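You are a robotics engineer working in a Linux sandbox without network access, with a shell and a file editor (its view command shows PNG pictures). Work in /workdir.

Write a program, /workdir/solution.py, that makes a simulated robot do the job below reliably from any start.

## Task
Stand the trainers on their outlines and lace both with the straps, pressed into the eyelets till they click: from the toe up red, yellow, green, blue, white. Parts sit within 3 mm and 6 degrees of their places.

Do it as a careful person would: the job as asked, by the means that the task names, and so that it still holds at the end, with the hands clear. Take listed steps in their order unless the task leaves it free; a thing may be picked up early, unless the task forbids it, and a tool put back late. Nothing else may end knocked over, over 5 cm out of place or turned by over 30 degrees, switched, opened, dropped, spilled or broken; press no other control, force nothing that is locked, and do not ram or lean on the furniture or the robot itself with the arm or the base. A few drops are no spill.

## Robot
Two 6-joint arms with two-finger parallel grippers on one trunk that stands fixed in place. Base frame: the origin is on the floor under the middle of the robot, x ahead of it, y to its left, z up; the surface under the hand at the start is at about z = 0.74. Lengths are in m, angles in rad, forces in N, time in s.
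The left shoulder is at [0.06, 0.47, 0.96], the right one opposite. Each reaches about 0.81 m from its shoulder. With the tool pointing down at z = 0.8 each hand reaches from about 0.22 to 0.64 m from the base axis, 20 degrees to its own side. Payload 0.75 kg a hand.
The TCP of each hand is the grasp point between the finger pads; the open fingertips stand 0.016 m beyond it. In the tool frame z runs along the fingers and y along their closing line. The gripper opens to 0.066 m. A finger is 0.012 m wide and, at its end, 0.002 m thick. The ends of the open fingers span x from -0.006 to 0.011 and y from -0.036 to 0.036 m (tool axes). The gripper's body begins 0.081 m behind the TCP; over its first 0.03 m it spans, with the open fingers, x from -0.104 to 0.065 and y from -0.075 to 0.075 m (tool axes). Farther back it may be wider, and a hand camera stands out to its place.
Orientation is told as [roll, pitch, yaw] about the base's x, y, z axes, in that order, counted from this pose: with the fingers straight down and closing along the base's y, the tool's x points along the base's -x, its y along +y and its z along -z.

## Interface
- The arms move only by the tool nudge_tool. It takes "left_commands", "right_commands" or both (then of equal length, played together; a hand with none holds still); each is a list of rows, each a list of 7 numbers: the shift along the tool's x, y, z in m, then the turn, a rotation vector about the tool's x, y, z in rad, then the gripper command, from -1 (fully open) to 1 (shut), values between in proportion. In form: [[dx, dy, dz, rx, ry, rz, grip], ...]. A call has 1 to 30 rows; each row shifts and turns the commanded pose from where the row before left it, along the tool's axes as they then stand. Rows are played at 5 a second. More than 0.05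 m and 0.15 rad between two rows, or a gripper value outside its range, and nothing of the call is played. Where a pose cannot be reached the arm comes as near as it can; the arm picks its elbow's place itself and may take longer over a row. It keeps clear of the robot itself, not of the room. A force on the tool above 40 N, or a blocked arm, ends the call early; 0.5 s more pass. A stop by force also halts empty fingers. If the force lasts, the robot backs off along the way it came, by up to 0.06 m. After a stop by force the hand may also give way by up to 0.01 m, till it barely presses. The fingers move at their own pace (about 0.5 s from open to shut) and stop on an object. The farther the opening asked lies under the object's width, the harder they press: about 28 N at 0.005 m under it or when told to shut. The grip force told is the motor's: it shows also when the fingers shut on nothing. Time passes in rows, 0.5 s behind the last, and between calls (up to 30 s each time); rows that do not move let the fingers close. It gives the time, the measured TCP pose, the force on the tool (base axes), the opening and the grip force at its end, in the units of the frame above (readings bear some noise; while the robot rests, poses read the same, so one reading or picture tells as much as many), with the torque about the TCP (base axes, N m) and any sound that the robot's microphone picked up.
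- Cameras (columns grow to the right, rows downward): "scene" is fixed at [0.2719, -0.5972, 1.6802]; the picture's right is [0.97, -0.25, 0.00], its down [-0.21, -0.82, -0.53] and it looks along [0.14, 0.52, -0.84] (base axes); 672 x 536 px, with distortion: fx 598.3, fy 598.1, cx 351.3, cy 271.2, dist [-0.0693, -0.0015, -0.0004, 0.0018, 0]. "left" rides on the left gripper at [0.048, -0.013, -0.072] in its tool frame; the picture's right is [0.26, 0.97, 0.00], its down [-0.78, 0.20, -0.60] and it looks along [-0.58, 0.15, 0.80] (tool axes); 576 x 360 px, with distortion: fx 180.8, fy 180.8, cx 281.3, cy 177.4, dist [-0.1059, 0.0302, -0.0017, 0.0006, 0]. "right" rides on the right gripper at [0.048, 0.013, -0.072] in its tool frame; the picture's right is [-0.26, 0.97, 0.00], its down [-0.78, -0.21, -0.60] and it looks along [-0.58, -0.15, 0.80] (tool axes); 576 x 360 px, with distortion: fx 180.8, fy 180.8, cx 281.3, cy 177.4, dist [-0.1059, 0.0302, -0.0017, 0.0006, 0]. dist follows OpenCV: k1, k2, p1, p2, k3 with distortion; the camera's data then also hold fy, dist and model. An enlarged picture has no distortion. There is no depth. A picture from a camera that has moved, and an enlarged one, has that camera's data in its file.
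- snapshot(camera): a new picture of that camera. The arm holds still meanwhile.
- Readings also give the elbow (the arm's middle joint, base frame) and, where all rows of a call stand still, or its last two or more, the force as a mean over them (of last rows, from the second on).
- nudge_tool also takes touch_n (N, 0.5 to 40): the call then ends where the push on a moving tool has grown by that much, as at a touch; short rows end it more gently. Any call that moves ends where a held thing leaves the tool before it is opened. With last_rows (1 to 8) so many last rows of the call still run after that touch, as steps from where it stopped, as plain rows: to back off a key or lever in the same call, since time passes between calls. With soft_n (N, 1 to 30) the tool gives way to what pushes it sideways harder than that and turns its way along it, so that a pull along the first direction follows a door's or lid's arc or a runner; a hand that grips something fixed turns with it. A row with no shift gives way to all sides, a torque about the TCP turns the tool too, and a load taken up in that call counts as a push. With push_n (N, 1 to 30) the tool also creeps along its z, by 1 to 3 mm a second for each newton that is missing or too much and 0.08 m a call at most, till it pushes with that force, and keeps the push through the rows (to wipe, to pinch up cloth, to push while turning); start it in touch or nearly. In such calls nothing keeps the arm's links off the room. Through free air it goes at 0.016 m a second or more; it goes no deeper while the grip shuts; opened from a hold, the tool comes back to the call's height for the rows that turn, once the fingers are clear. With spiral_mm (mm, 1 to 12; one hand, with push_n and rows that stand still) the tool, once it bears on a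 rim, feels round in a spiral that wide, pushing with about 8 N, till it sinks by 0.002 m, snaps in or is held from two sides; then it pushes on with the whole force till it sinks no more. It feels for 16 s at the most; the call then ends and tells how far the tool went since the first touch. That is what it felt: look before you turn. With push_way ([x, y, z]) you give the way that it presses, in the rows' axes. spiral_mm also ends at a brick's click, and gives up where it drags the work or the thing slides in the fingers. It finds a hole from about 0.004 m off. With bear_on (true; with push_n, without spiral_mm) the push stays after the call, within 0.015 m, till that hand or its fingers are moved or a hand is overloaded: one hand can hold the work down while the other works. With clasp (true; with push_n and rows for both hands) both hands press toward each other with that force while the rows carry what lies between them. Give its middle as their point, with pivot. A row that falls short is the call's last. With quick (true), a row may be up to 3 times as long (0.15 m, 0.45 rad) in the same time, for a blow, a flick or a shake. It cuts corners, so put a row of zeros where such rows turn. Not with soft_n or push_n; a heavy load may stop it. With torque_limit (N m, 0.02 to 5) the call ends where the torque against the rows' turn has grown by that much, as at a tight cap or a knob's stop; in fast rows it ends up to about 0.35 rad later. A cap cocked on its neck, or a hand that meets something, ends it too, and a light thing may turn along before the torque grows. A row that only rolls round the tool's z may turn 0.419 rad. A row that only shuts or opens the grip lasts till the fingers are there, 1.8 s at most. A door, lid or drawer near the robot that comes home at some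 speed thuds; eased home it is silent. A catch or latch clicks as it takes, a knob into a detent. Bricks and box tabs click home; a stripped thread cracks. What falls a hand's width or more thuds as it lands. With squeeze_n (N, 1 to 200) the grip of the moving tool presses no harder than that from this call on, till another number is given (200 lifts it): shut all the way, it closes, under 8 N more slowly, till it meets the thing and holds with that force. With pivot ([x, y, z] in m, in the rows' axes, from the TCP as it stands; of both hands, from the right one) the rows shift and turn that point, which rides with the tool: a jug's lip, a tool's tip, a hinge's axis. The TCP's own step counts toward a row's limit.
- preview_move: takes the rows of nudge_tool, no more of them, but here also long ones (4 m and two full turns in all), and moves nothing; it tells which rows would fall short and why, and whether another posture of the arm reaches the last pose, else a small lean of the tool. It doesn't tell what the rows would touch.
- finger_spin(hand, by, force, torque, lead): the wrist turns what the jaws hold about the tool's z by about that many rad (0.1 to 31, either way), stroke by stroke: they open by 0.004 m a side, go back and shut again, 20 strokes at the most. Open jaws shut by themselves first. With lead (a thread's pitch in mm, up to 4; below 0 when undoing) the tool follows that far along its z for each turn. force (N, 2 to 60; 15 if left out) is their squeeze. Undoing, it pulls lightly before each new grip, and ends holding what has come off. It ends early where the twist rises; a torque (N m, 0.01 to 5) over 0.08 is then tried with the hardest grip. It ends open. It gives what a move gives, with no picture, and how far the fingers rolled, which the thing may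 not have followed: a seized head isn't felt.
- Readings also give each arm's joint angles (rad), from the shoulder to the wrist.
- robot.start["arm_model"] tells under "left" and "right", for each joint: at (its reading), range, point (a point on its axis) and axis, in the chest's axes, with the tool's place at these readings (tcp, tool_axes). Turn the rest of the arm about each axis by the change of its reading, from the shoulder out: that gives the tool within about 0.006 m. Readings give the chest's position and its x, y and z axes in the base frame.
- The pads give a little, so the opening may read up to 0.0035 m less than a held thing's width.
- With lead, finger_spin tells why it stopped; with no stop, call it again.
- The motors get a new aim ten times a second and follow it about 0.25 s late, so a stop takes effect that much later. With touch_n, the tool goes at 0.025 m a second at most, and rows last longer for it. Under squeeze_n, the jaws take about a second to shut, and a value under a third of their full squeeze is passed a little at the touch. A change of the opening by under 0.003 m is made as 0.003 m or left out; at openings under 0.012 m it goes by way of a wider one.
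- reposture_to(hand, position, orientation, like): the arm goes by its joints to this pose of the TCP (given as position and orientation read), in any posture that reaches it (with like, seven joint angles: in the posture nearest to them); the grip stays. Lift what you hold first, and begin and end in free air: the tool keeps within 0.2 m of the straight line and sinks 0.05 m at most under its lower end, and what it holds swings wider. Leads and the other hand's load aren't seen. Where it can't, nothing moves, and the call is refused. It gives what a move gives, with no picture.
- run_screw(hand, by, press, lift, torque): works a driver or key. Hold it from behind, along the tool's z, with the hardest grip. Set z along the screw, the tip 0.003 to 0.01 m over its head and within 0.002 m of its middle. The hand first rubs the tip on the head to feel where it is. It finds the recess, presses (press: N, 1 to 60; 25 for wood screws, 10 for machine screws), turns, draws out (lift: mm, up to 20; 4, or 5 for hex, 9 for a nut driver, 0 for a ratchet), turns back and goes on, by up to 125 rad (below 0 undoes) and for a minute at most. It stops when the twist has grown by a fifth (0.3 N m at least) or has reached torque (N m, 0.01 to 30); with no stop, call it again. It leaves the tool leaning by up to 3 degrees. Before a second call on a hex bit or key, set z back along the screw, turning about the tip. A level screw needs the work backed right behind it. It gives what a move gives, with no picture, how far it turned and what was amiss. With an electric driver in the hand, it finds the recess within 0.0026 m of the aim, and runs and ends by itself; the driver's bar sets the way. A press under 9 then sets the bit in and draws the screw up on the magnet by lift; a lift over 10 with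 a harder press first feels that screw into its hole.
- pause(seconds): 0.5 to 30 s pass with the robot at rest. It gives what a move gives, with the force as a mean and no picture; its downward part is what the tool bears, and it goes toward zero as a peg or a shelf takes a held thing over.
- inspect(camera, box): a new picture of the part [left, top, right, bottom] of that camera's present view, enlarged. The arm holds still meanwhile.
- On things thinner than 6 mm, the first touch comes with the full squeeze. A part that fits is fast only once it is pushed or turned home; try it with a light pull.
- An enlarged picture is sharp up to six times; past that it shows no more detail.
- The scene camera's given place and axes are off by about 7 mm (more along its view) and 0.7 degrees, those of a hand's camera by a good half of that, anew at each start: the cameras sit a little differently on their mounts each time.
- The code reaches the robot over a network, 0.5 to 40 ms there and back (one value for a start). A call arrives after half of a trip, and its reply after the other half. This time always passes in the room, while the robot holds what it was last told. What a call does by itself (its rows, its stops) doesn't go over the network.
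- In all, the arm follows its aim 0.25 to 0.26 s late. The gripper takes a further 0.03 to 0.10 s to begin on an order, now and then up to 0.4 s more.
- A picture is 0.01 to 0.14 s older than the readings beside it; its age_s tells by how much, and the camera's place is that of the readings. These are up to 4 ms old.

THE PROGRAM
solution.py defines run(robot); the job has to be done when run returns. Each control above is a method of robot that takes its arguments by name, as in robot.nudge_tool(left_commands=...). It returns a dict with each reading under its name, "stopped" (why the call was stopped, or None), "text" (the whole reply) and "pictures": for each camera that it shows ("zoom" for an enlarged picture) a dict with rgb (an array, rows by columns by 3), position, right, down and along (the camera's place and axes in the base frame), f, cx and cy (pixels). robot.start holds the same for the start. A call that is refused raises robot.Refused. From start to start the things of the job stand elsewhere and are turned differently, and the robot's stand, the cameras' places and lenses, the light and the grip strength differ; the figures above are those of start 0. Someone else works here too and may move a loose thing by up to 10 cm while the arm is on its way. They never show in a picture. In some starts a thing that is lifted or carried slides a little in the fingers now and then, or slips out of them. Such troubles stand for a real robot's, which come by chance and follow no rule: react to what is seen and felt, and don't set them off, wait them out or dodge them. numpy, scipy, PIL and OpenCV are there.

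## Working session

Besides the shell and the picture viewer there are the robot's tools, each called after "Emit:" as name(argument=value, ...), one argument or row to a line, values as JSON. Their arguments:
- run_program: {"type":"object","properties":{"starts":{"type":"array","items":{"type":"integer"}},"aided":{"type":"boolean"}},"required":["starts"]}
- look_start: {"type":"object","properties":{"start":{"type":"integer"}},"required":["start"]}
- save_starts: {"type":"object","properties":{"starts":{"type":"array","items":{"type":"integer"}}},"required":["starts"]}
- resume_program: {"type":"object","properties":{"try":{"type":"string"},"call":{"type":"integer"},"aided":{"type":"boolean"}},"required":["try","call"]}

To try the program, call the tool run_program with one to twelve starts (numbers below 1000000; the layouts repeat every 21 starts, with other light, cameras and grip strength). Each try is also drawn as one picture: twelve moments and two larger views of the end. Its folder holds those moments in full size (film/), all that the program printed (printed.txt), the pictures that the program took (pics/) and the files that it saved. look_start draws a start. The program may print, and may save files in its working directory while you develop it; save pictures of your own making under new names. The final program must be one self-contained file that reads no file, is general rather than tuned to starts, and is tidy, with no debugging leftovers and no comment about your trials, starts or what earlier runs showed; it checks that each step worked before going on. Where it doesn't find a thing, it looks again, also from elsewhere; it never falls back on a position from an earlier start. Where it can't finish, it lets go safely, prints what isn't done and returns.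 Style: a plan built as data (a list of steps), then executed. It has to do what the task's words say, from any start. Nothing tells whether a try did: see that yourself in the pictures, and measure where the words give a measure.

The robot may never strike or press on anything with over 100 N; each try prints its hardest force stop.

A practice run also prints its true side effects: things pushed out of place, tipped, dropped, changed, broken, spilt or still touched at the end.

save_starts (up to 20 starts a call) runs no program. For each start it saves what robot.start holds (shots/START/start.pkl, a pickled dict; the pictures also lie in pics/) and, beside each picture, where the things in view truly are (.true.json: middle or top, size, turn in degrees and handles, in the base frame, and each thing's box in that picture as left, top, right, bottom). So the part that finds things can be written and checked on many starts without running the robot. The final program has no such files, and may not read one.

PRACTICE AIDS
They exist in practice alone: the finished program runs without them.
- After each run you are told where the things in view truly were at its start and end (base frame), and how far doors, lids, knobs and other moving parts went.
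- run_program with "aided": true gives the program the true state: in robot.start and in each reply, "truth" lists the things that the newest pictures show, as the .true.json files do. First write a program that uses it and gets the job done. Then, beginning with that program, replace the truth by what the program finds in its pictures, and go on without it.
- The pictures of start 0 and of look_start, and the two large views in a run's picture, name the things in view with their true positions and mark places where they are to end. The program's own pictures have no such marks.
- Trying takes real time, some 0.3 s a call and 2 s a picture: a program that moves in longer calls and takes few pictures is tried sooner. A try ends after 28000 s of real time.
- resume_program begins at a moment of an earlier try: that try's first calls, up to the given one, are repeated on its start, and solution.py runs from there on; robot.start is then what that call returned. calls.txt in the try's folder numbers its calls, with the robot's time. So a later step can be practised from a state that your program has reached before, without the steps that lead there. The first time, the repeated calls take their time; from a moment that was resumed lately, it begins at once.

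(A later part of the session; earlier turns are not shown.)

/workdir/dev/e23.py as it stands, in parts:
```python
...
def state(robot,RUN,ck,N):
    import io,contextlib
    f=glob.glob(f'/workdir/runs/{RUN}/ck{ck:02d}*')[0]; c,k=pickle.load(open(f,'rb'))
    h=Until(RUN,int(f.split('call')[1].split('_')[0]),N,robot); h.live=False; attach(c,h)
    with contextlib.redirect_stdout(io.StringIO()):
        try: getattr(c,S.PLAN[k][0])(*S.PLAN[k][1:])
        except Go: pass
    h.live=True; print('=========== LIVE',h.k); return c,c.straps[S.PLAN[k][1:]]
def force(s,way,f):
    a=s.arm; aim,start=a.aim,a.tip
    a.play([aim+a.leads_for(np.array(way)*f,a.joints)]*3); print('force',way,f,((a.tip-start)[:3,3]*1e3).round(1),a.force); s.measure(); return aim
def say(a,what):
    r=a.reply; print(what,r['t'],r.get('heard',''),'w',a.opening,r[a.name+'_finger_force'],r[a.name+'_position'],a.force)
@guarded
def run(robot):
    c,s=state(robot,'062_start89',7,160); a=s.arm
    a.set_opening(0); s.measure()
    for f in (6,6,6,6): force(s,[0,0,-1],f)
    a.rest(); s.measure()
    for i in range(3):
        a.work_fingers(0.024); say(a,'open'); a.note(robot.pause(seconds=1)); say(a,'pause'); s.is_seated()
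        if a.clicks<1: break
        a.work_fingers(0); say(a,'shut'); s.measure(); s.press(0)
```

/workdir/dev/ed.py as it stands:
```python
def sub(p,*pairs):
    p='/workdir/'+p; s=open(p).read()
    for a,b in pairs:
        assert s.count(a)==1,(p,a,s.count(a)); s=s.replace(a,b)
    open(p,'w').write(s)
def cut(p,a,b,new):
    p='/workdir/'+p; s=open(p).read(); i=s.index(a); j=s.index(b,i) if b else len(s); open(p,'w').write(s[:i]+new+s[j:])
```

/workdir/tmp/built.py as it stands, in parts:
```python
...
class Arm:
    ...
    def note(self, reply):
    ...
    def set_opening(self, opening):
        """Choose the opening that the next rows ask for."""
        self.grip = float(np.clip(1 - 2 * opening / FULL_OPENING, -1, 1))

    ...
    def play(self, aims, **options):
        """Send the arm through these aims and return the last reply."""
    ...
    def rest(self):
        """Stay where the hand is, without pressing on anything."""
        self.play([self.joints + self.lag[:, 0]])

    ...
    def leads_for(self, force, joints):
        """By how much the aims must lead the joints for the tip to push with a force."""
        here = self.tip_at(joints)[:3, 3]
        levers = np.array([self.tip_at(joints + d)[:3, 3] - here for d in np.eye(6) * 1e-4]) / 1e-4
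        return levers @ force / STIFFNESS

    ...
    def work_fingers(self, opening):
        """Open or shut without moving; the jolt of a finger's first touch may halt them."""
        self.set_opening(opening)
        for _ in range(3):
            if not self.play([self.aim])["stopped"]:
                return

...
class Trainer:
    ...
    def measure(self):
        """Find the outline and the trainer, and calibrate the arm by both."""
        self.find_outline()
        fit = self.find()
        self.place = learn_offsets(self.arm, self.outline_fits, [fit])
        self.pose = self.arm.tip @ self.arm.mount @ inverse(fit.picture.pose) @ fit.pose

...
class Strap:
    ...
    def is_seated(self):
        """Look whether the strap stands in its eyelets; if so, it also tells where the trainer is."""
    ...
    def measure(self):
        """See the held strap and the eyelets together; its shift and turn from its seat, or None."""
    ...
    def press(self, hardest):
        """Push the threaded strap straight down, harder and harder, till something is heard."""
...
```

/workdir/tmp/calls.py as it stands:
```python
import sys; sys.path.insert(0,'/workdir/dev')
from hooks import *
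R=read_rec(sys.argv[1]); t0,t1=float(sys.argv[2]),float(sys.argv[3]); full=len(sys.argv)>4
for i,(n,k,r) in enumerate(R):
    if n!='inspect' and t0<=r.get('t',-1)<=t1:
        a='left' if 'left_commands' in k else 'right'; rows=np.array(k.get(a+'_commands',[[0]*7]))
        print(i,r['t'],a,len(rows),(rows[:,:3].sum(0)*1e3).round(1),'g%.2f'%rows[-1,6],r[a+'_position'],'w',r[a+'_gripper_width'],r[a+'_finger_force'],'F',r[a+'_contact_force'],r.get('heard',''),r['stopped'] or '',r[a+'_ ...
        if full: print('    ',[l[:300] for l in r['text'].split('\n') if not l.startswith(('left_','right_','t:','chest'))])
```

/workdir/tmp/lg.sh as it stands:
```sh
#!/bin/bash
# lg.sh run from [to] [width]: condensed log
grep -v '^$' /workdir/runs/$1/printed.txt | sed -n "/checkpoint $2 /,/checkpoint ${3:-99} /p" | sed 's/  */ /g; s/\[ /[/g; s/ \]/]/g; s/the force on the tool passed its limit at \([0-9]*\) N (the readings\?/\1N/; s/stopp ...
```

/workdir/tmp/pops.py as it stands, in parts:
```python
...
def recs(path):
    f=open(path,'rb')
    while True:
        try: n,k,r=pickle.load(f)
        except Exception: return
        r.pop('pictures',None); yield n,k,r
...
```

Emit:
resume_program(
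  try="062_start89",
  call=160,
)

```text
start 89: the program ran to its end; ended at 175 s after 14 calls; force stops 0; side effects: none; picture: runs/066_start89/film.png
truly, at the start (base frame, m): washed left trainer middle [0.592, -0.226, 0.801], turned 90.0 degrees; washed right trainer middle [0.588, 0.183, 0.801], turned 90.0 degrees; red lace strap middle [0.68, -0.34, 0.744], turned -115.0 degrees; yellow lace strap middle [0.605, -0.363, 0.757], turned -90.0 degrees; green lace strap middle [0.385, -0.236, 0.744], turned -45.0 degrees; blue lace strap middle [0.512, -0.359, 0.758], turned -96.0 degrees; white lace strap middle [0.485, -0.363, 0.757], turned -90.0 degrees; red lace strap middle [0.666, 0.317, 0.744], turned -172.0 degrees; yellow lace strap middle [0.388, 0.356, 0.744], turned -154.0 degrees; green lace strap middle [0.622, 0.379, 0.744], turned -180.0 degrees; blue lace strap middle [0.352, 0.25, 0.744], turned 124.0 degrees; white lace strap middle [0.525, 0.303, 0.757], turned -90.0 degrees; tongue of the washed right trainer middle [0.59, 0.184, 0.828], turned to -0.0 degrees (shut 0.0, open 50.0); tongue of the washed left trainer middle [0.593, -0.228, 0.828], turned to -0.0 degrees (shut 0.0, open 50.0); blue foam bottle middle [0.53, 0.415, 0.793], turned -90.0 degrees
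truly, at the end (base frame, m): washed left trainer middle [0.558, -0.097, 0.813], turned 89.0 degrees; washed right trainer middle [0.559, 0.038, 0.813], turned 90.0 degrees; red lace strap middle [0.512, -0.099, 0.829], turned 89.0 degrees; yellow lace strap middle [0.605, -0.363, 0.757], turned -90.0 degrees; green lace strap middle [0.385, -0.236, 0.744], turned -45.0 degrees; blue lace strap middle [0.512, -0.359, 0.758], turned -96.0 degrees; white lace strap middle [0.485, -0.363, 0.757], turned -90.0 degrees; red lace strap middle [0.666, 0.317, 0.744], turned -172.0 degrees; yellow lace strap middle [0.388, 0.356, 0.744], turned -154.0 degrees; green lace strap middle [0.622, 0.379, 0.744], turned -180.0 degrees; blue lace strap middle [0.352, 0.25, 0.744], turned 124.0 degrees; white lace strap middle [0.525, 0.303, 0.757], turned -90.0 degrees; tongue of the washed left trainer middle [0.56, -0.099, 0.84], turned to -0.0 degrees (shut 0.0, open 50.0); tongue of the washed right trainer middle [0.561, 0.039, 0.84], turned to -0.0 degrees (shut 0.0, open 50.0); leaflet middle [0.841, -0.073, 0.882], turned -90.0 degrees; cartridge cap middle [0.6, -0.457, 0.753], turned -90.0 degrees
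truly, parts that move: tongue of the washed right trainer turns from 0 (shut) to 50 (open) degrees: -0 at the start, -0 to -0 on the way, -0 at the end; tongue of the washed left trainer turns from 0 (shut) to 50 (open) degrees: -0 at the start, -0 to -0 on the way, -0 at the end
```

```bash
cd /workdir && grep -av '^$' runs/066_start89/printed.txt | sed -n '/LIVE/,$p' | cut -c1-170
```

```text
=========== LIVE 160
158s measure [-0.2 -0.8 -0. ] [-1.5 -0.3  0.5] shoe [-1.4  0.2 -2.5] [ 0.1 -0.4 -0.6] hold True w15.0 sup 0.72/209 [-0.  -0.2 -0.3] [-4.1 -1.   2.3]
force [0, 0, -1] 6 [-0.   0.2 -0. ] [3.8 5.9 4.1]
164s measure [-0.2 -0.8 -0. ] [-1.4 -0.3  0.4] shoe [-1.7  0.4 -2.6] [ 0.1 -0.3 -0.7] hold True w15.0 sup 0.72/210 [-0.  -0.2 -0.2] [-4.  -0.9  2.2]
force [0, 0, -1] 6 [ 0.1  0.2 -0.3] [ 3.1  5.3 12.1]
166s measure [-0.3 -0.7 -0. ] [-1.6 -0.3  0.6] shoe [-1.7  0.6 -2.8] [ 0.1 -0.1 -0.7] hold True w15.0 sup 0.71/206 [-0.1 -0.3 -0.2] [-4.2 -0.8  2.3]
force [0, 0, -1] 6 [ 0.   0.  -0.4] [ 4.2  1.8 19.7]
167s measure [-0.3 -0.7 -0. ] [-2.6 -0.4  0.8] shoe [-1.8  0.7 -3. ] [ 0.1 -0.1 -0.6] hold True w15.0 sup 0.69/198 [-0.2 -0.3  0.1] [-5.8 -0.4  2.4]
force [0, 0, -1] 6 [ 0.2  0.1 -0.5] [ 7.6  9.  25.6]
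170s measure [-0.3 -0.7 -0. ] [-2.6 -0.4  1. ] shoe [-1.6  0.9 -3.3] [ 0.1 -0.1 -0.6] hold True w15.0 sup 0.69/197 [-0.2 -0.4  0.3] [-5.9 -0.4  2.5]
172s measure [-0.3 -0.7 -0.1] [-2.6 -0.4  0.8] shoe [-1.8  0.4 -2.6] [ 0.1 -0.  -0.6] hold True w15.0 sup 0.72/204 [-0.2 -0.4  0.3] [-6.  -0.4  2.2]
174s note right pop  F [-1.6 -2.4 -0.8]
open 173.5 pop w 0.024 0.1 [0.5094, -0.1008, 0.8529] [-1.6 -2.4 -0.8]
pause 175.1  w 0.024 0.1 [0.5095, -0.1007, 0.8531] [-0.8 -1.  -1.6]
175s is_seated red False [-4.8 -0.  -9.1] [-0.7  0.5 -1.2] sup 0.09/15
```

```bash
cd /workdir && cat > tmp/snaps2.py <<'EOF'
import sys,glob,re,numpy as np
rows=[]
for f in sorted(sum((glob.glob(f'/workdir/runs/{r}_*/printed.txt') for r in sys.argv[1].split(',')),[])):
    L=[re.sub(' +',' ',l.strip()).replace('[ ','[').replace(' ]',']') for l in open(f,errors='ignore') if l.strip()]
    num=lambda l:np.array([float(x) for x in re.findall(r'-?\d+\.\d*',l.split('measure')[1])][:6])
    for i,l in enumerate(L):
        m=re.search(r'scene_hints (\w+) strap of the (\w+)',l)
        if m: col=m[2][0]+'-'+m[1]
        if ' snap' in l and 'note' in l:
            b=[x for x in L[:i] if ' measure [' in x][-2:]
            k=i
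            while k<len(L) and ' thread ' not in L[k]: k+=1
            ms=[num(x) for x in L[i:k] if ' measure [' in x and 'shoe' in x][:3]
            if ms: rows.append((f.split('/')[-2][2:].replace('_start',':'),int(l.split()[0][:-1]),col,num(b[-1]),np.mean(ms[-2:],0)))
bad={('2:89',154),('2:43',183),('2:60',208),('2:43',506),('2:46',472)}
for col in sorted({r[2] for r in rows}):
    V=np.array([r[4] for r in rows if r[2]==col and r[:2] not in bad]); B=np.array([r[3] for r in rows if r[2]==col and r[:2] not in bad])
    print(col,len(V),'latched',np.median(V,0).round(2),'sd',(1.48*np.median(abs(V-np.median(V,0)),0)).round(2))
    if col in('l-red','l-green'):
        for r in sorted((r for r in rows if r[2]==col),key=lambda r:-r[4][2]): print('    ','BAD' if r[:2] in bad else '   ',r[0],'before',r[3],'latched',r[4].round(2))
EOF
python tmp/snaps2.py 060,062 | sed 's/  */ /g' | cut -c1-150
```

```text
l-blue 17 latched [-0.1 -1.15 -0.2 -1.35 -0.05 -0.1 ] sd [0.07 0.22 0.07 0.74 0.3 0.37]
l-green 15 latched [-0.05 -1.1 -0.15 -1.8 0.05 -0.5 ] sd [0.07 0.15 0.07 0.44 0.15 0.22]
 BAD 2:43 before [ 1.3 -0.4 3.9 0. 0. -0.4] latched [ 0.1 -1. 0.35 -0.65 0.25 -1.15]
 0:23 before [ 0.2 -0.9 1.3 -1. 0.5 -0.6] latched [ 0.1 -1.1 0.15 -1.75 0.25 -0.9 ]
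 BAD 2:46 before [ 0. -0.6 1.7 -0.3 0.5 -0.6] latched [ 0. -0.85 0. -2.1 0.2 -0.7 ]
 0:28 before [ 0.2 -1.2 1.5 -0.5 0.2 -0.5] latched [-0.2 -0.8 -0.1 -1.8 -0.3 -0.1]
 0:30 before [ 0.4 -1.3 1.6 -1. 0.2 -0.8] latched [ 0. -1.1 -0.1 -2.3 0.2 -1.45]
 0:56 before [-0.2 -0.7 1.2 -0.5 0.5 -0.4] latched [-0.1 -1.1 -0.1 -1.05 0. -0.35]
 2:96 before [ 0.1 -0.8 0.8 -0.4 0.3 0.1] latched [-0.2 -0.85 -0.1 -2. -0.3 0.15]
 0:31 before [-0.7 -0.9 1.8 -0.4 -0.1 -0.5] latched [-0.1 -1. -0.15 -2.3 -0.1 -0.55]
 0:36 before [ 0.3 -1. 1.2 -0.1 -0.1 -0. ] latched [-0.05 -1.25 -0.15 -1.05 0.1 -0.4 ]
 0:37 before [-0.1 -0.7 1.2 -0.7 0.1 -0.3] latched [-0.15 -1. -0.15 -1.55 -0.1 -0.45]
 2:59 before [ 0.2 -0.7 0.9 -1.6 0.2 -0.2] latched [ 0. -1.1 -0.15 -1.85 0.15 -0.45]
 2:77 before [ 0.4 -1.4 1. -2. 0.1 -0.4] latched [ 0. -1. -0.15 -2. 0.15 -0.75]
 2:89 before [-0.7 -0.9 1.4 -0.8 0.2 -0. ] latched [-0.1 -1.05 -0.15 -2.1 -0.05 -0.5 ]
 0:27 before [ 0.3 -1.3 0.8 -0.7 0.1 -0.4] latched [-0.05 -1.15 -0.2 -1.4 0. -0.3 ]
 0:32 before [ 0.2 -1.4 1.2 -0.8 0.3 -0.5] latched [-0.1 -1.15 -0.2 -1.85 0.05 -0.5 ]
 2:55 before [ 0.3 -1.6 1.2 -0.4 0.4 -0.3] latched [ 0. -1.2 -0.25 -1. 0.25 -0.55]
 2:50 before [ 0.2 -1.5 0.9 -0.3 0.2 -0.7] latched [ 0. -1.55 -0.6 -1.1 0.05 -0.75]
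l-red 18 latched [-0.1 -1. -0.15 -1.62 -0.05 -0.62] sd [0.04 0.15 0.07 0.37 0.07 0.26]
 2:60 before [ 0. -0.7 0.4 -3.3 0.7 -0.5] latched [ 0.2 0.6 3.3 -1.5 -4.3 1.6]
 2:43 before [ 0.4 -0.6 3.7 -0.7 -0.6 -0.8] latched [-0.2 -0.2 0.5 0.2 -0.1 -1.25]
 BAD 2:60 before [ 0.3 -0.2 2.4 -1.4 0.4 -1.2] latched [ 0.05 -0.7 0.5 -2.85 0.75 -0.55]
 2:96 before [ 0.2 -0.5 1. -1. 0.4 -0.1] latched [-0.1 -0.7 0.15 -1.7 -0.05 0.2 ]
 BAD 2:43 before [-0.2 -0.8 0.9 -2.1 0.4 -0.3] latched [-0.2 -0.9 0.1 -1.6 -0.2 -0.6]
 BAD 2:89 before [ 0.1 -0.8 1.2 -0.6 0.5 0.6] latched [-0.2 -0.65 0. -1.45 -0.3 0.5 ]
 2:77 before [ 0.4 -1.3 1.3 -0. 0.3 -0.8] latched [-0.05 -1. -0.05 -0.35 0. -1.25]
 0:23 before [ 0.3 -1.2 1. -0.3 0.3 -0.7] latched [-0.1 -1. -0.1 -0.9 -0.05 -0.65]
 0:30 before [-0.4 -0.8 1.5 -0.8 0.3 -0.6] latched [-0.1 -0.9 -0.1 -1.85 -0.1 -0.65]
 2:55 before [ 0.5 -1.5 1.4 -0.1 0. -0.2] latched [ 0. -1.25 -0.1 -0.9 0.25 -0.5 ]
 2:59 before [ 0.4 -1.3 1. -1.9 0.3 -0.2] latched [-0.1 -1.1 -0.1 -1.6 0.05 -0.45]
 2:46 before [ 0.2 -1.1 1.4 -0.5 0.3 -0.4] latched [-0.2 -0.9 -0.15 -1.85 -0.25 -0.5 ]
 2:50 before [ 0.4 -1.5 1.2 -0.1 0.3 -0.2] latched [-0.1 -1. -0.15 -1.35 -0.1 -0.3 ]
 0:27 before [-0.3 -0.5 2. -0.7 0. 0. ] latched [ 0. -1.3 -0.2 -1.4 0.15 -0.2 ]
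 0:31 before [ 0.4 -1.1 1.5 -1.3 0.1 -0.6] latched [-0.1 -1. -0.2 -2.45 -0.05 -0.9 ]
 0:37 before [ 0.3 -1.1 1.3 -0.7 0.4 -0.7] latched [-0.1 -1.05 -0.2 -1.75 -0.1 -0.8 ]
 0:56 before [ 0.1 -0.8 1.5 -0.4 0.5 -0.8] latched [-0.2 -1.1 -0.2 -1.65 -0.05 -0.6 ]
 2:89 before [-0.1 -1.5 0.9 -2.6 0.2 -0.6] latched [ 0.05 -1.1 -0.2 -2.2 0.15 -0.45]
 0:32 before [-0. -1. 1.1 -0.6 0.3 -0.4] latched [-0.1 -1.25 -0.25 -1.8 0. -1. ]
 0:28 before [ 0.1 -0.5 1.4 -0.7 0.5 -0.8] latched [-0.1 -0.9 -0.35 -2.3 -0.1 -0.8 ]
 0:36 before [ 0.6 -0.6 1. -0.3 0.4 -0.2] latched [ 0.2 -0.85 -0.6 -0.2 0.2 -0.75]
l-white 15 latched [-0.1 -0.95 -0.45 -3.25 0.1 -0.3 ] sd [0.07 0.3 0.07 2.22 0.22 1.18]
l-yellow 18 latched [-0.1 -1.08 -0.18 -1.8 0.05 -0.48] sd [0.07 0.18 0.04 0.3 0.07 0.63]
r-blue 16 latched [ 0. -1.15 -0.2 -1.88 0. 0.35] sd [0.04 0.07 0.04 0.33 0.07 0.3 ]
r-green 17 latched [ 0. -1.1 -0.2 -2.1 0.1 0.35] sd [0.07 0.15 0.07 0.22 0.15 0.22]
r-red 18 latched [ 0.02 -1. -0.08 -1.5 0.18 0.15] sd [0.11 0.22 0.15 0.7 0.15 0.37]
r-white 17 latched [ 0. -0.95 -0.4 -2.25 0.15 0.35] sd [0.15 0.15 0.07 1.04 0.15 1.48]
r-yellow 17 latched [ 0. -1.05 -0.15 -2. 0.1 0.5 ] sd [0. 0.15 0.07 0.59 0.07 0.37]
```

```bash
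cd /workdir && python - <<'EOF'
import sys; sys.path.insert(0,'dev')
from ed import *
sub('dev/e23.py',('''    for f in (6,6,6,6): force(s,[0,0,-1],f)
''','''    for way in ([.7,0,-.7],[-.7,0,-.7],[0,.7,-.7],[0,-.7,-.7]):
        aim=force(s,way,20); a.play([aim]*2)
'''))
EOF
python tmp/calls.py 062_start89 148 155
```

```text
148 148.7 right 3 [4.5 2.4 3.9] g1.00 [0.5089, -0.1011, 0.8649] w 0.015 31.3 F [-9.5, -13.9, 5.8]   
150 150.7 right 6 [11.4  0.7  6.2] g1.00 [0.5099, -0.0998, 0.8537] w 0.015 31.2 F [-8.4, -13.1, 7.3]   
152 151.8 right 2 [10.4 -2.5  2.1] g1.00 [0.5099, -0.0995, 0.8533] w 0.015 30.8 F [-2.7, -4.7, 9.2]   
153 152.8 right 2 [10.3 -2.6  2.2] g1.00 [0.5099, -0.0995, 0.8529] w 0.015 31.4 F [-2.6, -4.5, 13.9]   
154 153.7 right 2 [10.3 -2.6  2.3] g1.00 [0.5097, -0.0996, 0.852] w 0.015 31.1 F [-2.8, -3.4, 16.8] snap  
155 154.4 right 1 [-40.2   7.3 -11.1] g1.00 [0.5097, -0.0999, 0.8524] w 0.015 31.0 F [-4.9, -4.6, -0.5]   
```

Emit:
resume_program(
  try="062_start89",
  call=160,
)

```text
start 89: the program ran to its end; ended at 178 s after 18 calls; force stops 0; side effects: none; picture: runs/067_start89/film.png
truly, at the start (base frame, m): washed left trainer middle [0.592, -0.226, 0.801], turned 90.0 degrees; washed right trainer middle [0.588, 0.183, 0.801], turned 90.0 degrees; red lace strap middle [0.68, -0.34, 0.744], turned -115.0 degrees; yellow lace strap middle [0.605, -0.363, 0.757], turned -90.0 degrees; green lace strap middle [0.385, -0.236, 0.744], turned -45.0 degrees; blue lace strap middle [0.512, -0.359, 0.758], turned -96.0 degrees; white lace strap middle [0.485, -0.363, 0.757], turned -90.0 degrees; red lace strap middle [0.666, 0.317, 0.744], turned -172.0 degrees; yellow lace strap middle [0.388, 0.356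, 0.744], turned -154.0 degrees; green lace strap middle [0.622, 0.379, 0.744], turned -180.0 degrees; blue lace strap middle [0.352, 0.25, 0.744], turned 124.0 degrees; white lace strap middle [0.525, 0.303, 0.757], turned -90.0 degrees; tongue of the washed right trainer middle [0.59, 0.184, 0.828], turned to -0.0 degrees (shut 0.0, open 50.0); tongue of the washed left trainer middle [0.593, -0.228, 0.828], turned to -0.0 degrees (shut 0.0, open 50.0); blue foam bottle middle [0.53, 0.415, 0.793], turned -90.0 degrees
truly, at the end (base frame, m): washed left trainer middle [0.558, -0.099, 0.813], turned 90.0 degrees; washed right trainer middle [0.559, 0.038, 0.813], turned 90.0 degrees; red lace strap middle [0.512, -0.101, 0.829], turned 92.0 degrees; yellow lace strap middle [0.605, -0.363, 0.757], turned -90.0 degrees; green lace strap middle [0.385, -0.236, 0.744], turned -45.0 degrees; blue lace strap middle [0.512, -0.359, 0.758], turned -96.0 degrees; white lace strap middle [0.485, -0.363, 0.757], turned -90.0 degrees; red lace strap middle [0.666, 0.317, 0.744], turned -172.0 degrees; yellow lace strap middle [0.388, 0.356, 0.744], turned -154.0 degrees; green lace strap middle [0.622, 0.379, 0.744], turned -180.0 degrees; blue lace strap middle [0.352, 0.25, 0.744], turned 124.0 degrees; white lace strap middle [0.525, 0.303, 0.757], turned -90.0 degrees; tongue of the washed left trainer middle [0.56, -0.101, 0.84], turned to -0.0 degrees (shut 0.0, open 50.0); tongue of the washed right trainer middle [0.561, 0.039, 0.84], turned to -0.0 degrees (shut 0.0, open 50.0); leaflet middle [0.841, -0.073, 0.882], turned -90.0 degrees; cartridge cap middle [0.6, -0.457, 0.753], turned -90.0 degrees
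truly, parts that move: tongue of the washed right trainer turns from 0 (shut) to 50 (open) degrees: -0 at the start, -0 to -0 on the way, -0 at the end; tongue of the washed left trainer turns from 0 (shut) to 50 (open) degrees: -0 at the start, -0 to -0 on the way, -0 at the end
```

```bash
cd /workdir && grep -av '^$' runs/067_start89/printed.txt | sed -n '/LIVE/,$p' | cut -c1-170
```

```text
=========== LIVE 160
158s measure [-0.2 -0.8 -0. ] [-1.5 -0.3  0.5] shoe [-1.4  0.2 -2.5] [ 0.1 -0.4 -0.6] hold True w15.0 sup 0.71/207 [-0.  -0.2 -0.3] [-4.  -1.   2.3]
force [0.7, 0, -0.7] 20 [ 3.6 -1.2 -0.7] [-9.2  0.  12. ]
165s measure [-0.2 -0.8  0. ] [-1.4 -0.3  0.5] shoe [ 1.7 -0.8 -3. ] [ 0.1 -0.2 -0.5] hold True w15.0 sup 0.73/209 [-0.1 -0.1 -0.1] [-4.2 -0.6  2.3]
force [-0.7, 0, -0.7] 20 [-2.8  1.2 -0.4] [22.3  9.  14.3]
167s measure [-0.2 -0.7 -0. ] [-1.5 -0.4  0.5] shoe [-2.   0.2 -2.5] [ 0.1 -0.2 -0.4] hold True w15.0 sup 0.71/203 [-0.1 -0.4  0.2] [-4.9 -0.5  2.5]
force [0, 0.7, -0.7] 20 [0.3 7.7 0.8] [ -2.3 -18.2  17.7]
170s measure [-0.4 -0.6 -0. ] [-1.7 -0.5  2. ] shoe [-1.9  2.3 -0.7] [-2.4  0.1 -0.3] hold True w15.0 sup 0.70/202 [-0.9 -0.4  0.1] [-4.6  1.8  2. ]
force [0, -0.7, -0.7] 20 [ 0.2 -6.  -2.8] [ 5.8 19.3 12.8]
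172s measure [-0.2 -0.8 -0.1] [-1.6 -0.2 -0.6] shoe [-1.7 -1.4 -1.8] [ 2.2 -0.   0.1] hold True w15.0 sup 0.71/203 [ 0.5 -0.9 -0.2] [-3.9 -2.5  3.3]
175s measure [-0.2 -0.8 -0. ] [-1.7 -0.2  0. ] shoe [-1.9 -1.6 -1.5] [0.6 0.2 0.1] hold True w15.0 sup 0.71/208 [ 0.2 -0.8 -0.3] [-3.8 -1.6  2.9]
176s note right pop  F [ 0.   0.7 -1.5]
open 176.3 pop w 0.024 0.0 [0.5087, -0.1043, 0.8541] [ 0.   0.7 -1.5]
pause 177.8  w 0.024 0.2 [0.5089, -0.1042, 0.8543] [-0.5 -0.2 -1.7]
178s is_seated red False [-6.   0.9 -1.9] [1.3 0.9 0.6] sup 0.00/0
```

```bash
cd /workdir && python - <<'EOF'
import sys; sys.path.insert(0,'dev')
from ed import *
cut('dev/e23.py','@guarded',None,'''def press(s,way,forces):
    a=s.arm; aim,leads=a.aim,a.leads_for(np.array(way),a.joints)
    for f in forces:
        if s.clicks: break
        a.play([aim+f*leads]*2); say(a,f'press {f}'); s.measure()
    a.rest(); s.measure()
@guarded
def run(robot):
    c,s=state(robot,'062_start89',7,151); a=s.arm; a.set_opening(0); s.measure()
    press(s,[0.6,0,-1],range(4,25,4))
    a.work_fingers(0.024); say(a,'open'); a.note(robot.pause(seconds=1)); say(a,'pause'); s.is_seated()
''')
EOF
```

```text
(no output)
```

Emit:
resume_program(
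  try="062_start89",
  call=151,
)

```text
start 89: the program ran to its end; ended at 163 s after 12 calls; force stops 0; side effects: none; picture: runs/068_start89/film.png
truly, at the start (base frame, m): washed left trainer middle [0.592, -0.226, 0.801], turned 90.0 degrees; washed right trainer middle [0.588, 0.183, 0.801], turned 90.0 degrees; red lace strap middle [0.68, -0.34, 0.744], turned -115.0 degrees; yellow lace strap middle [0.605, -0.363, 0.757], turned -90.0 degrees; green lace strap middle [0.385, -0.236, 0.744], turned -45.0 degrees; blue lace strap middle [0.512, -0.359, 0.758], turned -96.0 degrees; white lace strap middle [0.485, -0.363, 0.757], turned -90.0 degrees; red lace strap middle [0.666, 0.317, 0.744], turned -172.0 degrees; yellow lace strap middle [0.388, 0.356, 0.744], turned -154.0 degrees; green lace strap middle [0.622, 0.379, 0.744], turned -180.0 degrees; blue lace strap middle [0.352, 0.25, 0.744], turned 124.0 degrees; white lace strap middle [0.525, 0.303, 0.757], turned -90.0 degrees; tongue of the washed right trainer middle [0.59, 0.184, 0.828], turned to -0.0 degrees (shut 0.0, open 50.0); tongue of the washed left trainer middle [0.593, -0.228, 0.828], turned to -0.0 degrees (shut 0.0, open 50.0); blue foam bottle middle [0.53, 0.415, 0.793], turned -90.0 degrees
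truly, at the end (base frame, m): washed left trainer middle [0.559, -0.095, 0.813], turned 90.0 degrees; washed right trainer middle [0.559, 0.038, 0.813], turned 90.0 degrees; red lace strap middle [0.525, -0.097, 0.836], turned 89.0 degrees; yellow lace strap middle [0.605, -0.363, 0.757], turned -90.0 degrees; green lace strap middle [0.385, -0.236, 0.744], turned -45.0 degrees; blue lace strap middle [0.512, -0.359, 0.758], turned -96.0 degrees; white lace strap middle [0.485, -0.363, 0.757], turned -90.0 degrees; red lace strap middle [0.666, 0.317, 0.744], turned -172.0 degrees; yellow lace strap middle [0.388, 0.356, 0.744], turned -154.0 degrees; green lace strap middle [0.622, 0.379, 0.744], turned -180.0 degrees; blue lace strap middle [0.352, 0.25, 0.744], turned 124.0 degrees; white lace strap middle [0.525, 0.303, 0.757], turned -90.0 degrees; tongue of the washed left trainer middle [0.561, -0.098, 0.84], turned to -0.0 degrees (shut 0.0, open 50.0); tongue of the washed right trainer middle [0.561, 0.039, 0.84], turned to -0.0 degrees (shut 0.0, open 50.0); leaflet middle [0.841, -0.073, 0.882], turned -90.0 degrees; cartridge cap middle [0.6, -0.457, 0.753], turned -90.0 degrees
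truly, parts that move: tongue of the washed right trainer turns from 0 (shut) to 50 (open) degrees: -0 at the start, -0 to -0 on the way, -0 at the end; tongue of the washed left trainer turns from 0 (shut) to 50 (open) degrees: -0 at the start, -0 to -0 on the way, -0 at the end
```

```bash
cd /workdir && grep -av '^$' runs/068_start89/printed.txt | sed -n '/LIVE/,$p' | cut -c1-100
```

```text
=========== LIVE 151
151s measure [ 0.1 -0.8  1.2] [-0.5  0.4  0.8] shoe [-1.   1.5 -2.7] [-0.  -0.1 -0.2] hold True w15.
press 4 156.9  w 0.015 31.5 [0.5102, -0.0992, 0.8531] [-5.2 -5.   9.2]
157s measure [ 0.1 -0.7  0.9] [-0.9  0.1  0.4] shoe [-0.5  2.5 -2.9] [ 0.1 -0.1 -0. ] hold True w15.
press 8 158.2  w 0.015 31.0 [0.5105, -0.0992, 0.8528] [-7.5 -4.2 12.9]
158s measure [ 0.1 -0.9  0.7] [-0.6 -0.   0.5] shoe [-0.3  2.7 -3.1] [ 0.2 -0.1  0. ] hold True w15.
159s note right snap  F [-6.3 -2.6 17.6]
press 12 159.3 snap w 0.015 30.9 [0.5104, -0.0996, 0.8519] [-6.3 -2.6 17.6]
159s measure [-0.2 -0.7 -0.1] [-1.6 -0.1  0.4] shoe [-0.3  2.5 -3. ] [ 0.1 -0.1 -0.1] hold True w15.
160s measure [-0.2 -0.8 -0.1] [-1.6 -0.   0.3] shoe [-0.3  2.3 -2.6] [ 0.1 -0.2 -0.1] hold True w15.
open 161.8  w 0.024 0.0 [0.5102, -0.0998, 0.8524] [-0.2  0.2 -1.8]
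pause 163.4  w 0.024 0.1 [0.5103, -0.0997, 0.8526] [ 0.5 -0.2 -1.1]
163s is_seated red True [-0.  -1.  -0.2] [-1.6  0.  -0.9] sup 0.91/157
```

```bash
cd /workdir && sed -i 's/press(s,\[0.6,0,-1\],range(4,25,4))/press(s,[0,0,-1],[22,26])/' dev/e23.py
```

```text
(no output)
```

Emit:
resume_program(
  try="062_start89",
  call=151,
)

```text
start 89: the program ran to its end; ended at 161 s after 8 calls; force stops 0; side effects: none; picture: runs/069_start89/film.png
truly, at the start (base frame, m): washed left trainer middle [0.592, -0.226, 0.801], turned 90.0 degrees; washed right trainer middle [0.588, 0.183, 0.801], turned 90.0 degrees; red lace strap middle [0.68, -0.34, 0.744], turned -115.0 degrees; yellow lace strap middle [0.605, -0.363, 0.757], turned -90.0 degrees; green lace strap middle [0.385, -0.236, 0.744], turned -45.0 degrees; blue lace strap middle [0.512, -0.359, 0.758], turned -96.0 degrees; white lace strap middle [0.485, -0.363, 0.757], turned -90.0 degrees; red lace strap middle [0.666, 0.317, 0.744], turned -172.0 degrees; yellow lace strap middle [0.388, 0.356, 0.744], turned -154.0 degrees; green lace strap middle [0.622, 0.379, 0.744], turned -180.0 degrees; blue lace strap middle [0.352, 0.25, 0.744], turned 124.0 degrees; white lace strap middle [0.525, 0.303, 0.757], turned -90.0 degrees; tongue of the washed right trainer middle [0.59, 0.184, 0.828], turned to -0.0 degrees (shut 0.0, open 50.0); tongue of the washed left trainer middle [0.593, -0.228, 0.828], turned to -0.0 degrees (shut 0.0, open 50.0); blue foam bottle middle [0.53, 0.415, 0.793], turned -90.0 degrees
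truly, at the end (base frame, m): washed left trainer middle [0.559, -0.096, 0.813], turned 90.0 degrees; washed right trainer middle [0.559, 0.038, 0.813], turned 90.0 degrees; red lace strap middle [0.525, -0.097, 0.836], turned 88.0 degrees; yellow lace strap middle [0.605, -0.363, 0.757], turned -90.0 degrees; green lace strap middle [0.385, -0.236, 0.744], turned -45.0 degrees; blue lace strap middle [0.512, -0.359, 0.758], turned -96.0 degrees; white lace strap middle [0.485, -0.363, 0.757], turned -90.0 degrees; red lace strap middle [0.666, 0.317, 0.744], turned -172.0 degrees; yellow lace strap middle [0.388, 0.356, 0.744], turned -154.0 degrees; green lace strap middle [0.622, 0.379, 0.744], turned -180.0 degrees; blue lace strap middle [0.352, 0.25, 0.744], turned 124.0 degrees; white lace strap middle [0.525, 0.303, 0.757], turned -90.0 degrees; tongue of the washed left trainer middle [0.561, -0.098, 0.84], turned to -0.0 degrees (shut 0.0, open 50.0); tongue of the washed right trainer middle [0.561, 0.039, 0.84], turned to -0.0 degrees (shut 0.0, open 50.0); leaflet middle [0.841, -0.073, 0.882], turned -90.0 degrees; cartridge cap middle [0.6, -0.457, 0.753], turned -90.0 degrees
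truly, parts that move: tongue of the washed right trainer turns from 0 (shut) to 50 (open) degrees: -0 at the start, -0 to -0 on the way, -0 at the end; tongue of the washed left trainer turns from 0 (shut) to 50 (open) degrees: -0 at the start, -0 to -0 on the way, -0 at the end
```

```bash
cd /workdir && grep -av '^$' runs/069_start89/printed.txt | sed -n '/LIVE/,$p' | cut -c1-100
```

```text
=========== LIVE 151
151s measure [ 0.1 -0.9  1.2] [-0.6  0.4  0.9] shoe [-1.1  1.5 -2.7] [-0.  -0.1 -0.2] hold True w15.
157s note right snap  F [ 7.1 10.6 28.7]
press 22 156.9 snap w 0.015 30.7 [0.5102, -0.0993, 0.851] [ 7.1 10.6 28.7]
157s measure [-0.3 -0.6 -0.1] [-1.5 -0.2  1. ] shoe [-0.4  2.8 -3.4] [ 0.1 -0.2 -0.2] hold True w15.
158s measure [-0.3 -0.6 -0.1] [-1.7 -0.2  1. ] shoe [-0.6  2.2 -2.4] [ 0.1 -0.2 -0.2] hold True w15.
open 159.3  w 0.024 0.1 [0.5105, -0.0995, 0.8528] [-4.7 -6.9  1. ]
pause 160.9  w 0.024 0.1 [0.5106, -0.0992, 0.8532] [-4.2 -5.2  1.9]
161s is_seated red True [-0.  -1.  -0.2] [-1.6 -0.  -0.9] sup 0.90/157
```

```bash
cd /workdir
cat > tmp/lead.py <<'EOF'
import sys,glob,pickle,numpy as np
exec(open('/workdir/tmp/pops.py').read().split('for d in')[0])
for d in sorted(glob.glob('/workdir/runs/06[02]*')):
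    R=list(recs(d+'/rec.pkl')); out=[]
    for i,(n,k,r) in enumerate(R):
        if 'snap' in str(r.get('heard')):
            a='left' if 'left_commands' in k else 'right'; j=i
            while R[j][0]=='nudge_tool': j-=1
            out.append(f"{(i-j)*4 if len(k[a+'_commands'])==2 else -len(k[a+'_commands'])}({r[a+'_contact_force'][2]:.0f})")
    print(d[-11:],*out)
EOF
python tmp/lead.py
```

```text
060_start23 4(10) 8(12) 8(12) 12(17) 4(12) 8(12) 8(16) 8(14) 8(13) 8(14)
060_start27 8(11) 8(12) 8(14) 8(12) 4(12) 8(12) 4(9) 12(18) 8(12) 12(19) 8(11)
060_start28 8(14) 8(14) 8(15) 4(12) 8(12) 12(18) 8(14) 8(13) 4(10) 4(10)
060_start30 12(20) 4(11) 8(14) 8(14) 8(15) 4(11) 8(12) 4(9) 4(8) 8(14)
060_start31 8(16) 8(14) 4(11) 8(15) 8(14) 4(12) 8(14) 4(12) 4(7) 4(8)
060_start32 8(15) 4(11) 4(11) 4(10) 4(12) 12(18) 4(8) 8(12) 8(14) 4(10)
060_start36 12(17) 8(14) 8(16) 4(10) 8(14) 8(14) 4(11) 12(16) 4(9) 4(8)
060_start37 8(14) 8(15) 8(16) 4(12) 4(8) 8(15) 8(14) 4(8) 8(16) 8(14)
060_start56 8(15) 4(9) 4(10) 4(10) 4(9) 8(14) 8(14) 8(14) 4(10) 4(8)
062_start43 4(12) 8(16) 4(11) 8(17) 4(13) 4(9) 8(16) 8(12) 4(10) 4(8) 8(14) 8(14)
062_start46 8(16) 8(15) 8(14) 4(12) 8(17) 8(14)
062_start50 4(10) 12(18) 8(13) 8(15) 4(14) 4(9) 8(14) 8(12) 8(11) 4(11)
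062_start55 4(11) 4(11) 8(16) 4(11) 4(9) 4(9) 8(11) 8(16) 8(11) 8(13)
062_start59 8(15) 8(16) 8(16) 8(13) 8(15) 4(11) 4(8) 8(13) 8(12) 4(9)
062_start60 12(16) 20(4) 8(12) 8(16)
062_start77 8(15) 8(16) 8(18) 4(9) 8(16) 8(15) 4(11) 8(14) 8(14) 8(11)
062_start89 12(17) 4(12) 8(14) 8(15) 8(16) 4(11) 8(14) 8(14) 8(14) 8(13) 4(15)
062_start96 4(11) 8(17) 4(11) 4(9) 4(11) 4(9) 8(13) 8(14) 8(14) 8(12)
```

```bash
cd /workdir && tmp/lg.sh 062_start46 13 99 135 | sed -n '/^707s/,$p' | grep -av -e "is_seated" -e "seek_near" -e "confirm False" -e scene_hints -e " ease " | head -48; sed -n 1,75p src/60_spotting.py | grep -n "TUMBLED\|FALLEN\|RESTS\|LYING" 
```

```text
707s confirm True sup 0.72/93 [0.553 -0.091 0.848] yaw-90 up[-0.47 0.01 0.88]
 grasp S-ends slant25 lean0 flip1 askew15 trouble 0.27 kerb -98.7 jams 0
714s track True sup 0.66/175 [-5.3 -0.8 -45.4] [0.1 6.1 -1.1]
714s pinch False w26.0
723s confirm True sup 0.72/93 [0.553 -0.09 0.848] yaw-90 up[-0.47 0.01 0.88]
 grasp S-ends slant25 lean0 flip-1 askew15 trouble 0.30 kerb -99.0 jams 0
729s track True sup 0.62/142 [2.3 -4. -41.4] [-5.5 -1.2 -2.7]
729s pinch False w26.0
733s confirm True sup 0.62/81 [0.547 -0.094 0.859] yaw-94 up[-0.42 0.22 0.88]
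 grasp S-wid slant0 lean-46 flip1 askew0 trouble 0.07 kerb -104.3 jams 0
742s track True sup 0.66/101 [-8.5 0.3 -36.8] [-2. 8.5 0.3]
744s track True sup 0.65/100 [2.2 3.8 -23.] [-1. -4.6 -0.2]
745s track True sup 0.66/97 [1. 0.7 -13.9] [0.3 -2.2 0.3]
747s pinch False w0.0
757s confirm True sup 0.62/79 [0.549 -0.093 0.854] yaw-93 up[-0.44 0.17 0.88]
 grasp S-wid slant0 lean-46 flip-1 askew15 trouble 0.01 kerb -98.6 jams 0
766s track False sup 0.48/81 [-2.8 -3.1 -46.5] [0.5 -0.4 -0.4]
766s pinch False w18.9
774s confirm True sup 0.61/81 [0.544 -0.093 0.871] yaw-88 up[-0.41 -0.13 0.9]
 grasp S-wid slant-0 lean0 flip1 askew0 trouble 0.00 kerb -119.3 jams 0
781s track True sup 0.65/99 [-5.9 -2.2 -42.2] [0.4 -3.1 -0.8]
782s track True sup 0.58/86 [-5.3 -2.9 -21.6] [-0.3 0.3 0.3]
783s track True sup 0.58/89 [2.5 6.7 -21.1] [-1.3 1.7 -0.]
784s track True sup 0.60/91 [-0.5 2.6 -12.9] [0.1 0.7 0.2]
787s pinch False w0.0
828s confirm True sup 0.67/89 [0.553 -0.091 0.848] yaw-90 up[-0.47 0.02 0.88]
 grasp S-wid slant0 lean-38 flip1 askew0 trouble 0.51 kerb -92.9 jams 0
835s track True sup 0.53/81 [-5.9 1. -33.5] [-2.9 11.3 -0.6]
836s track True sup 0.67/106 [-3.1 -0.2 -18.6] [-1.8 3.1 0.4]
838s track True sup 0.68/97 [-1.9 -1.1 -12.7] [-0.7 0.8 0.2]
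839s track True sup 0.69/99 [-1.3 -0.1 -9.6] [-0.3 0.7 0.5]
841s pinch False w0.0
882s confirm True sup 0.65/81 [0.546 -0.096 0.87] yaw-97 up[-0.4 0.32 0.86]
 grasp S-wid slant0 lean-28 flip-1 askew0 trouble 0.00 kerb -117.4 jams 0
887s track True sup 0.60/97 [-6.8 -8.7 -49.4] [-4. 4.8 -0.9]
888s track True sup 0.56/80 [-2.8 -3.5 -28.1] [-1. 3.2 -1.]
889s track True sup 0.55/78 [-1.4 -3.1 -16.5] [-0.2 2.9 -0.]
890s track True sup 0.58/90 [-0.3 -0.1 -10.6] [-0.3 1.9 -0.1]
892s pinch False w0.0
928s confirm True sup 0.72/93 [0.553 -0.091 0.849] yaw-90 up[-0.47 0.01 0.89]
 grasp S-ends slant-0 lean0 flip-1 askew25 trouble 0.23 kerb -94.9 jams 0
933s track True sup 0.52/126 [5.3 -2.3 -44.5] [0.1 -1. -1.7]
934s track True sup 0.51/124 [-1. -1.2 -24.8] [0.2 -0.4 -0.]
935s track True sup 0.53/116 [-0.7 -1.8 -13.7] [0.4 -0.2 -0.]
936s track True sup 0.51/109 [-1. 0.5 -9.8] [0.3 -0.3 -0.2]
939s pinch False w0.0
946s confirm True sup 0.69/86 [0.549 -0.095 0.869] yaw-96 up[-0.43 0.32 0.84]
 grasp S-wid slant0 lean-38 flip-1 askew15 trouble 0.00 kerb -114.0 jams 0
9:LYING = pose(rot(X * 90 * DEG), Z * (TABLE + BLOCK_HALF[1]))
10:RESTS = np.array(at_rest(LYING[2, 3], [90], [0], range(0, 360, 8))
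12:FALLEN = np.array([*RESTS, *at_rest(BOARD + BLOCK_HALF[1], [90], [0], range(0, 360, 8)),
17:TUMBLED = np.array([rest for height in (0.04, 0.065, 0.09, 0.11, 0.13) for rest in at_rest(
```

```bash
cd /workdir && sed -n '/^LYING/,$p' src/60_spotting.py; sed -n '/^def fit_resting/,/^def has_ends/p' src/30_vision.py
```

```text
LYING = pose(rot(X * 90 * DEG), Z * (TABLE + BLOCK_HALF[1]))
RESTS = np.array(at_rest(LYING[2, 3], [90], [0], range(0, 360, 8))
                 + at_rest(RACK + BLOCK[2], [0], [0], np.arange(0, 180, 7.5)))
FALLEN = np.array([*RESTS, *at_rest(BOARD + BLOCK_HALF[1], [90], [0], range(0, 360, 8)),
                   *at_rest(TABLE + BLOCK_HALF[2], [180], [0], range(0, 180, 8)),
                   *at_rest(TABLE + 0.012, [90], [-18, 18], range(0, 360, 12)),
                   *at_rest(RACK + 0.02, [0], [25], range(0, 360, 12)),
                   *at_rest(RACK + 0.027, [0], [45, 65], range(0, 360, 12))])
TUMBLED = np.array([rest for height in (0.04, 0.065, 0.09, 0.11, 0.13) for rest in at_rest(
    TABLE + height, (0, 45, 90, 135, 180), (-25, 0, 25), range(0, 360, 15))])
SURROUNDINGS = np.vstack([circle(24) * radius for radius in (0.025, 0.045)])


def square(size):
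    return np.ones((int(size) | 1,) * 2, np.uint8)


def is_lying(strap):
    return abs(strap[..., 2, 1]) > 0.7


def colour_at(picture, uv):
    levels = {colour: sample(picture.layer(colour), uv[None])[0, 0] for colour in COLOURS}
    levels["white"] = 0.2
    return max(levels, key=levels.get)


def spot_straps(picture, colour, near, radius, rests):
    """For each thin thing of this colour near a point: a score and the likeliest poses at rest."""
    scale = picture.f / max(picture.local(near)[2], 0.05)
    ridges = cv2.morphologyEx(picture.layer(colour), cv2.MORPH_TOPHAT, square(0.022 * scale))
    ridges *= picture.hidden == 0
    faint = 0.07 if colour == "white" else 0.2
    heat = blur(cv2.morphologyEx(np.minimum(ridges / faint, 2), cv2.MORPH_OPEN, square(3.5 * MM * scale)),
                3 * MM * scale)
    peaks = np.argwhere((heat == cv2.dilate(heat, square(0.014 * scale))) & (heat > 0.5))[:, ::-1]
    peaks = peaks[np.linalg.norm((picture.on_level(peaks, near[2]) - near)[:, :2], axis=1) < radius]
    ridges = blur(ridges, 0.4 * MM * scale)
    middles = np.array([lump.mean(0) for lump in STRAPS[colour].lumps])
    middles = np.array([carry(rest, middles) for rest in rests]) + Z * (colour == "white") * 2 * MM
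    blocks = middles[:, 0]
    nudges = lattice([-4 * MM] * 2, [4 * MM] * 2, 1.2 * MM) * scale
    weights = np.ones(middles.shape[:2])
    weights[np.ix_(rests[:, 2, 2] > 0.9, [2, 7])] = 0
    found = []
    for peak in peaks:
        if colour_at(picture, peak) != colour:
            continue
        places = picture.on_level(np.tile(peak, (len(rests), 1)), blocks[:, 2])
        inside = picture.project(middles + (places - blocks)[:, None])
        along = unit(inside[:, [1]] - inside[:, [6]]) * 8 * MM * scale
        across = along[..., ::-1] * [1, -1]
        band = inside[:, [4, 9]]
        beside = np.hstack([band + across, band - across, inside[:, [1]] + along, inside[:, [6]] - along])
        on, off = (sample(ridges, uv.reshape(1, -1, 2) + nudges[:, None]).reshape(len(nudges), *uv.shape[:2])
                   for uv in (inside, beside))
        full = 0.55 * ridges[peak[1], peak[0]] + 0.1 * faint
        on, off = np.minimum(on / full, 1), np.minimum(off / full, 1)
        scores = (on * weights).sum(2) / weights.sum(1) - 0.7 * off.mean(2) - 0.3 * off.max(2)
        best = np.argsort(-scores.max(0))[:4 + len(rests) // 100]
        places = picture.on_level(peak + nudges[scores.argmax(0)[best]], blocks[best, 2])
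        found.append((scores.max(), [shift(p - blocks[k]) @ rests[k] for p, k in zip(places, best)]))
    found.sort(key=lambda entry: -entry[0])
    return [(score, poses) for k, (score, poses) in enumerate(found)
            if score > 0.3 and all(gap(poses[0], other[0]) > 0.03 for _, other in found[:k])]


def fit_resting(picture, colour, guesses, disturbed=False):
    """The best fit from these guesses; unless it was disturbed, a strap lies flat or stands upright."""
    fits = []
    for guess in guesses:
        level = abs(guess[2, 1:3]).max() > np.cos(7 * DEG)
        if level:
            doubt = spread([5, 10, 5], [1.5, 8, 1.5]) if is_lying(guess) else spread([5, 5, 6], [2, 4, 8])
            fits.append((0.04, Fit(picture, STRAPS[colour], colour, guess, doubt, 2.5 * MM)))
        if disturbed or not level:
            fits.append((0, Fit(picture, STRAPS[colour], colour, guess, spread(8, [15, 8, 8]), 2.5 * MM)))
    return max(fits, key=lambda entry: entry[0] + entry[1].support)[1]


def fit_held(picture, colour, guess, doubt):
    """Fit a strap that the fingers hold; if that is unclear, start from nearby too."""
    best = Fit(picture, STRAPS[colour], colour, guess, doubt, 2 * MM)
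    starts = [(shift(picture.pose[:3, 1] * sign * off * MM) @ guess, doubt, 1.2 * MM)
              for off in (1.5, 3, 4.5, 6) for sign in (1, -1)]
    starts += [(turned(guess, Y * pitch * DEG), 4 * doubt, 7 * MM) for pitch in (0, 20, -20, 40, -40)]
    for start in starts:
        if best.support < 0.7:
            best = max(best, Fit(picture, STRAPS[colour], colour, *start), key=lambda fit: fit.support)
    return best


def has_ends(picture, colour, strap):
    """Whether what looks like a strap ends at its heads, as a streak of light does not."""
    heads, beyond = (
        sample(picture.layer(colour), picture.project(carry(strap, np.array(
            [X * end * (PIN_SPAN[colour] / 2 + more) + lattice([-MM, -MM, MM], [MM, MM, 3 * MM], MM)
             for end in (-1, 1)])))).mean(1) for more in (0, 8 * MM))
    return abs(heads - beyond).max() > 0.08


class Kerbs:
    """The edges of the racks and the board near a point, from a picture taken over it."""

    def __init__(self, picture, point):
        self.low = point[:2] - 0.05
        top, foot = (Map(picture, self.low, self.low + 0.1, height, MM).layer("wood") for height in (RACK, TABLE))
        wood = cv2.morphologyEx(np.uint8(np.minimum(top, foot) > 0.5), cv2.MORPH_OPEN, square(5))
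        inside, outside = (np.minimum(cv2.distanceTransform(mask, cv2.DIST_L2, 3), 50) for mask in (wood, 1 - wood))
        self.depths = (inside - outside) * MM

    def inside(self, points):
        """How far within the wood's edge these points are, seen from above."""
        return sample(self.depths, ((points[:, :2] - self.low) / MM)[None])[0]

    def intrusion(self, points):
        return np.minimum(self.inside(points), RACK - points[:, 2]).max()


class Ground:
    """How high things may stand, judged by where the cameras see bare table or wood."""

    LOW, HIGH, SPACING = np.array([0.0, -0.7]), np.array([1.0, 0.8]), 5 * MM

    def __init__(self, picture, board):
        x, y = np.meshgrid(*(np.arange(a, b, self.SPACING) for a, b in zip(self.LOW, self.HIGH)))
        self.cells, self.heights = np.dstack([x, y, np.full_like(x, TABLE)]), np.full(x.shape, 0.15, np.float32)
        self.picture = picture
        self.bare = self.carve(picture, carry(board, lattice([-0.3, -0.2, -0.012], [-0.2, 0.2, -0.012], 0.01)))

    def carve(self, picture, probes):
        """Lower the heights by a picture in which these points are mostly bare; returns what is bare in it."""
        r, g, b = cv2.split(np.log(blur(picture.rgb.astype(np.float32), 2) + 10))
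        tones = np.dstack([g, r - b, g - (r + b) / 2])
        smooth = picture.hidden == 0
        for layer in (r, g, b):
            smooth &= np.hypot(*np.gradient(layer)) < 0.009
        count, patch = cv2.connectedComponents(
            cv2.morphologyEx(smooth.astype(np.uint8), cv2.MORPH_OPEN, square(5)), connectivity=4)
        area = np.bincount(patch.ravel())
        tone = np.array([np.bincount(patch.ravel(), layer.ravel()) / area for layer in cv2.split(tones)]).T
        uv = picture.project(probes)
        column, row = uv[picture.shows(uv)].astype(int).T
        votes = np.bincount(patch[row, column], 1 - picture.layer("wood")[row, column], count)
        table_tone = tone[1 + votes[1:].argmax()]
        alike = (area > 1500) & (abs(tone - table_tone - [-0.3, 0, 0]) < [0.42, 0.04, 0.02]).all(1)
        alike[0] = False
        wood = cv2.inRange(tones, table_tone + [-0.7, 0.22, 0.005], table_tone + [0.5, 0.82, 0.115]) // 255
        wood = cv2.morphologyEx(wood, cv2.MORPH_OPEN, square(9))
        table = cv2.dilate(alike[patch].astype(np.uint8), square(7))
        bare = cv2.morphologyEx(table | wood, cv2.MORPH_CLOSE, square(31))
        heights = np.full_like(self.heights, 0.15)
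        for height in np.arange(0.142, 0.01, -0.01):
            heights[picture.sees(bare, self.cells + Z * height)] = height
        heights = cv2.morphologyEx(heights, cv2.MORPH_OPEN, square(3))
        heights[picture.sees(wood, self.cells + Z * (RACK - TABLE))] = RACK - TABLE + 0.016
        heights[picture.sees(table, self.cells)] = 0
        self.heights = np.minimum(self.heights, blur(cv2.dilate(heights, square(3)), 0.8))
        return bare

    def height(self, points):
        return sample(self.heights, ((points[:, :2] - self.LOW) / self.SPACING)[None])[0]

    def surrounds(self, point):
        """The share of bare ground in a ring round a point."""
        return self.picture.sees(self.bare, (point + SURROUNDINGS)[None]).mean()
```

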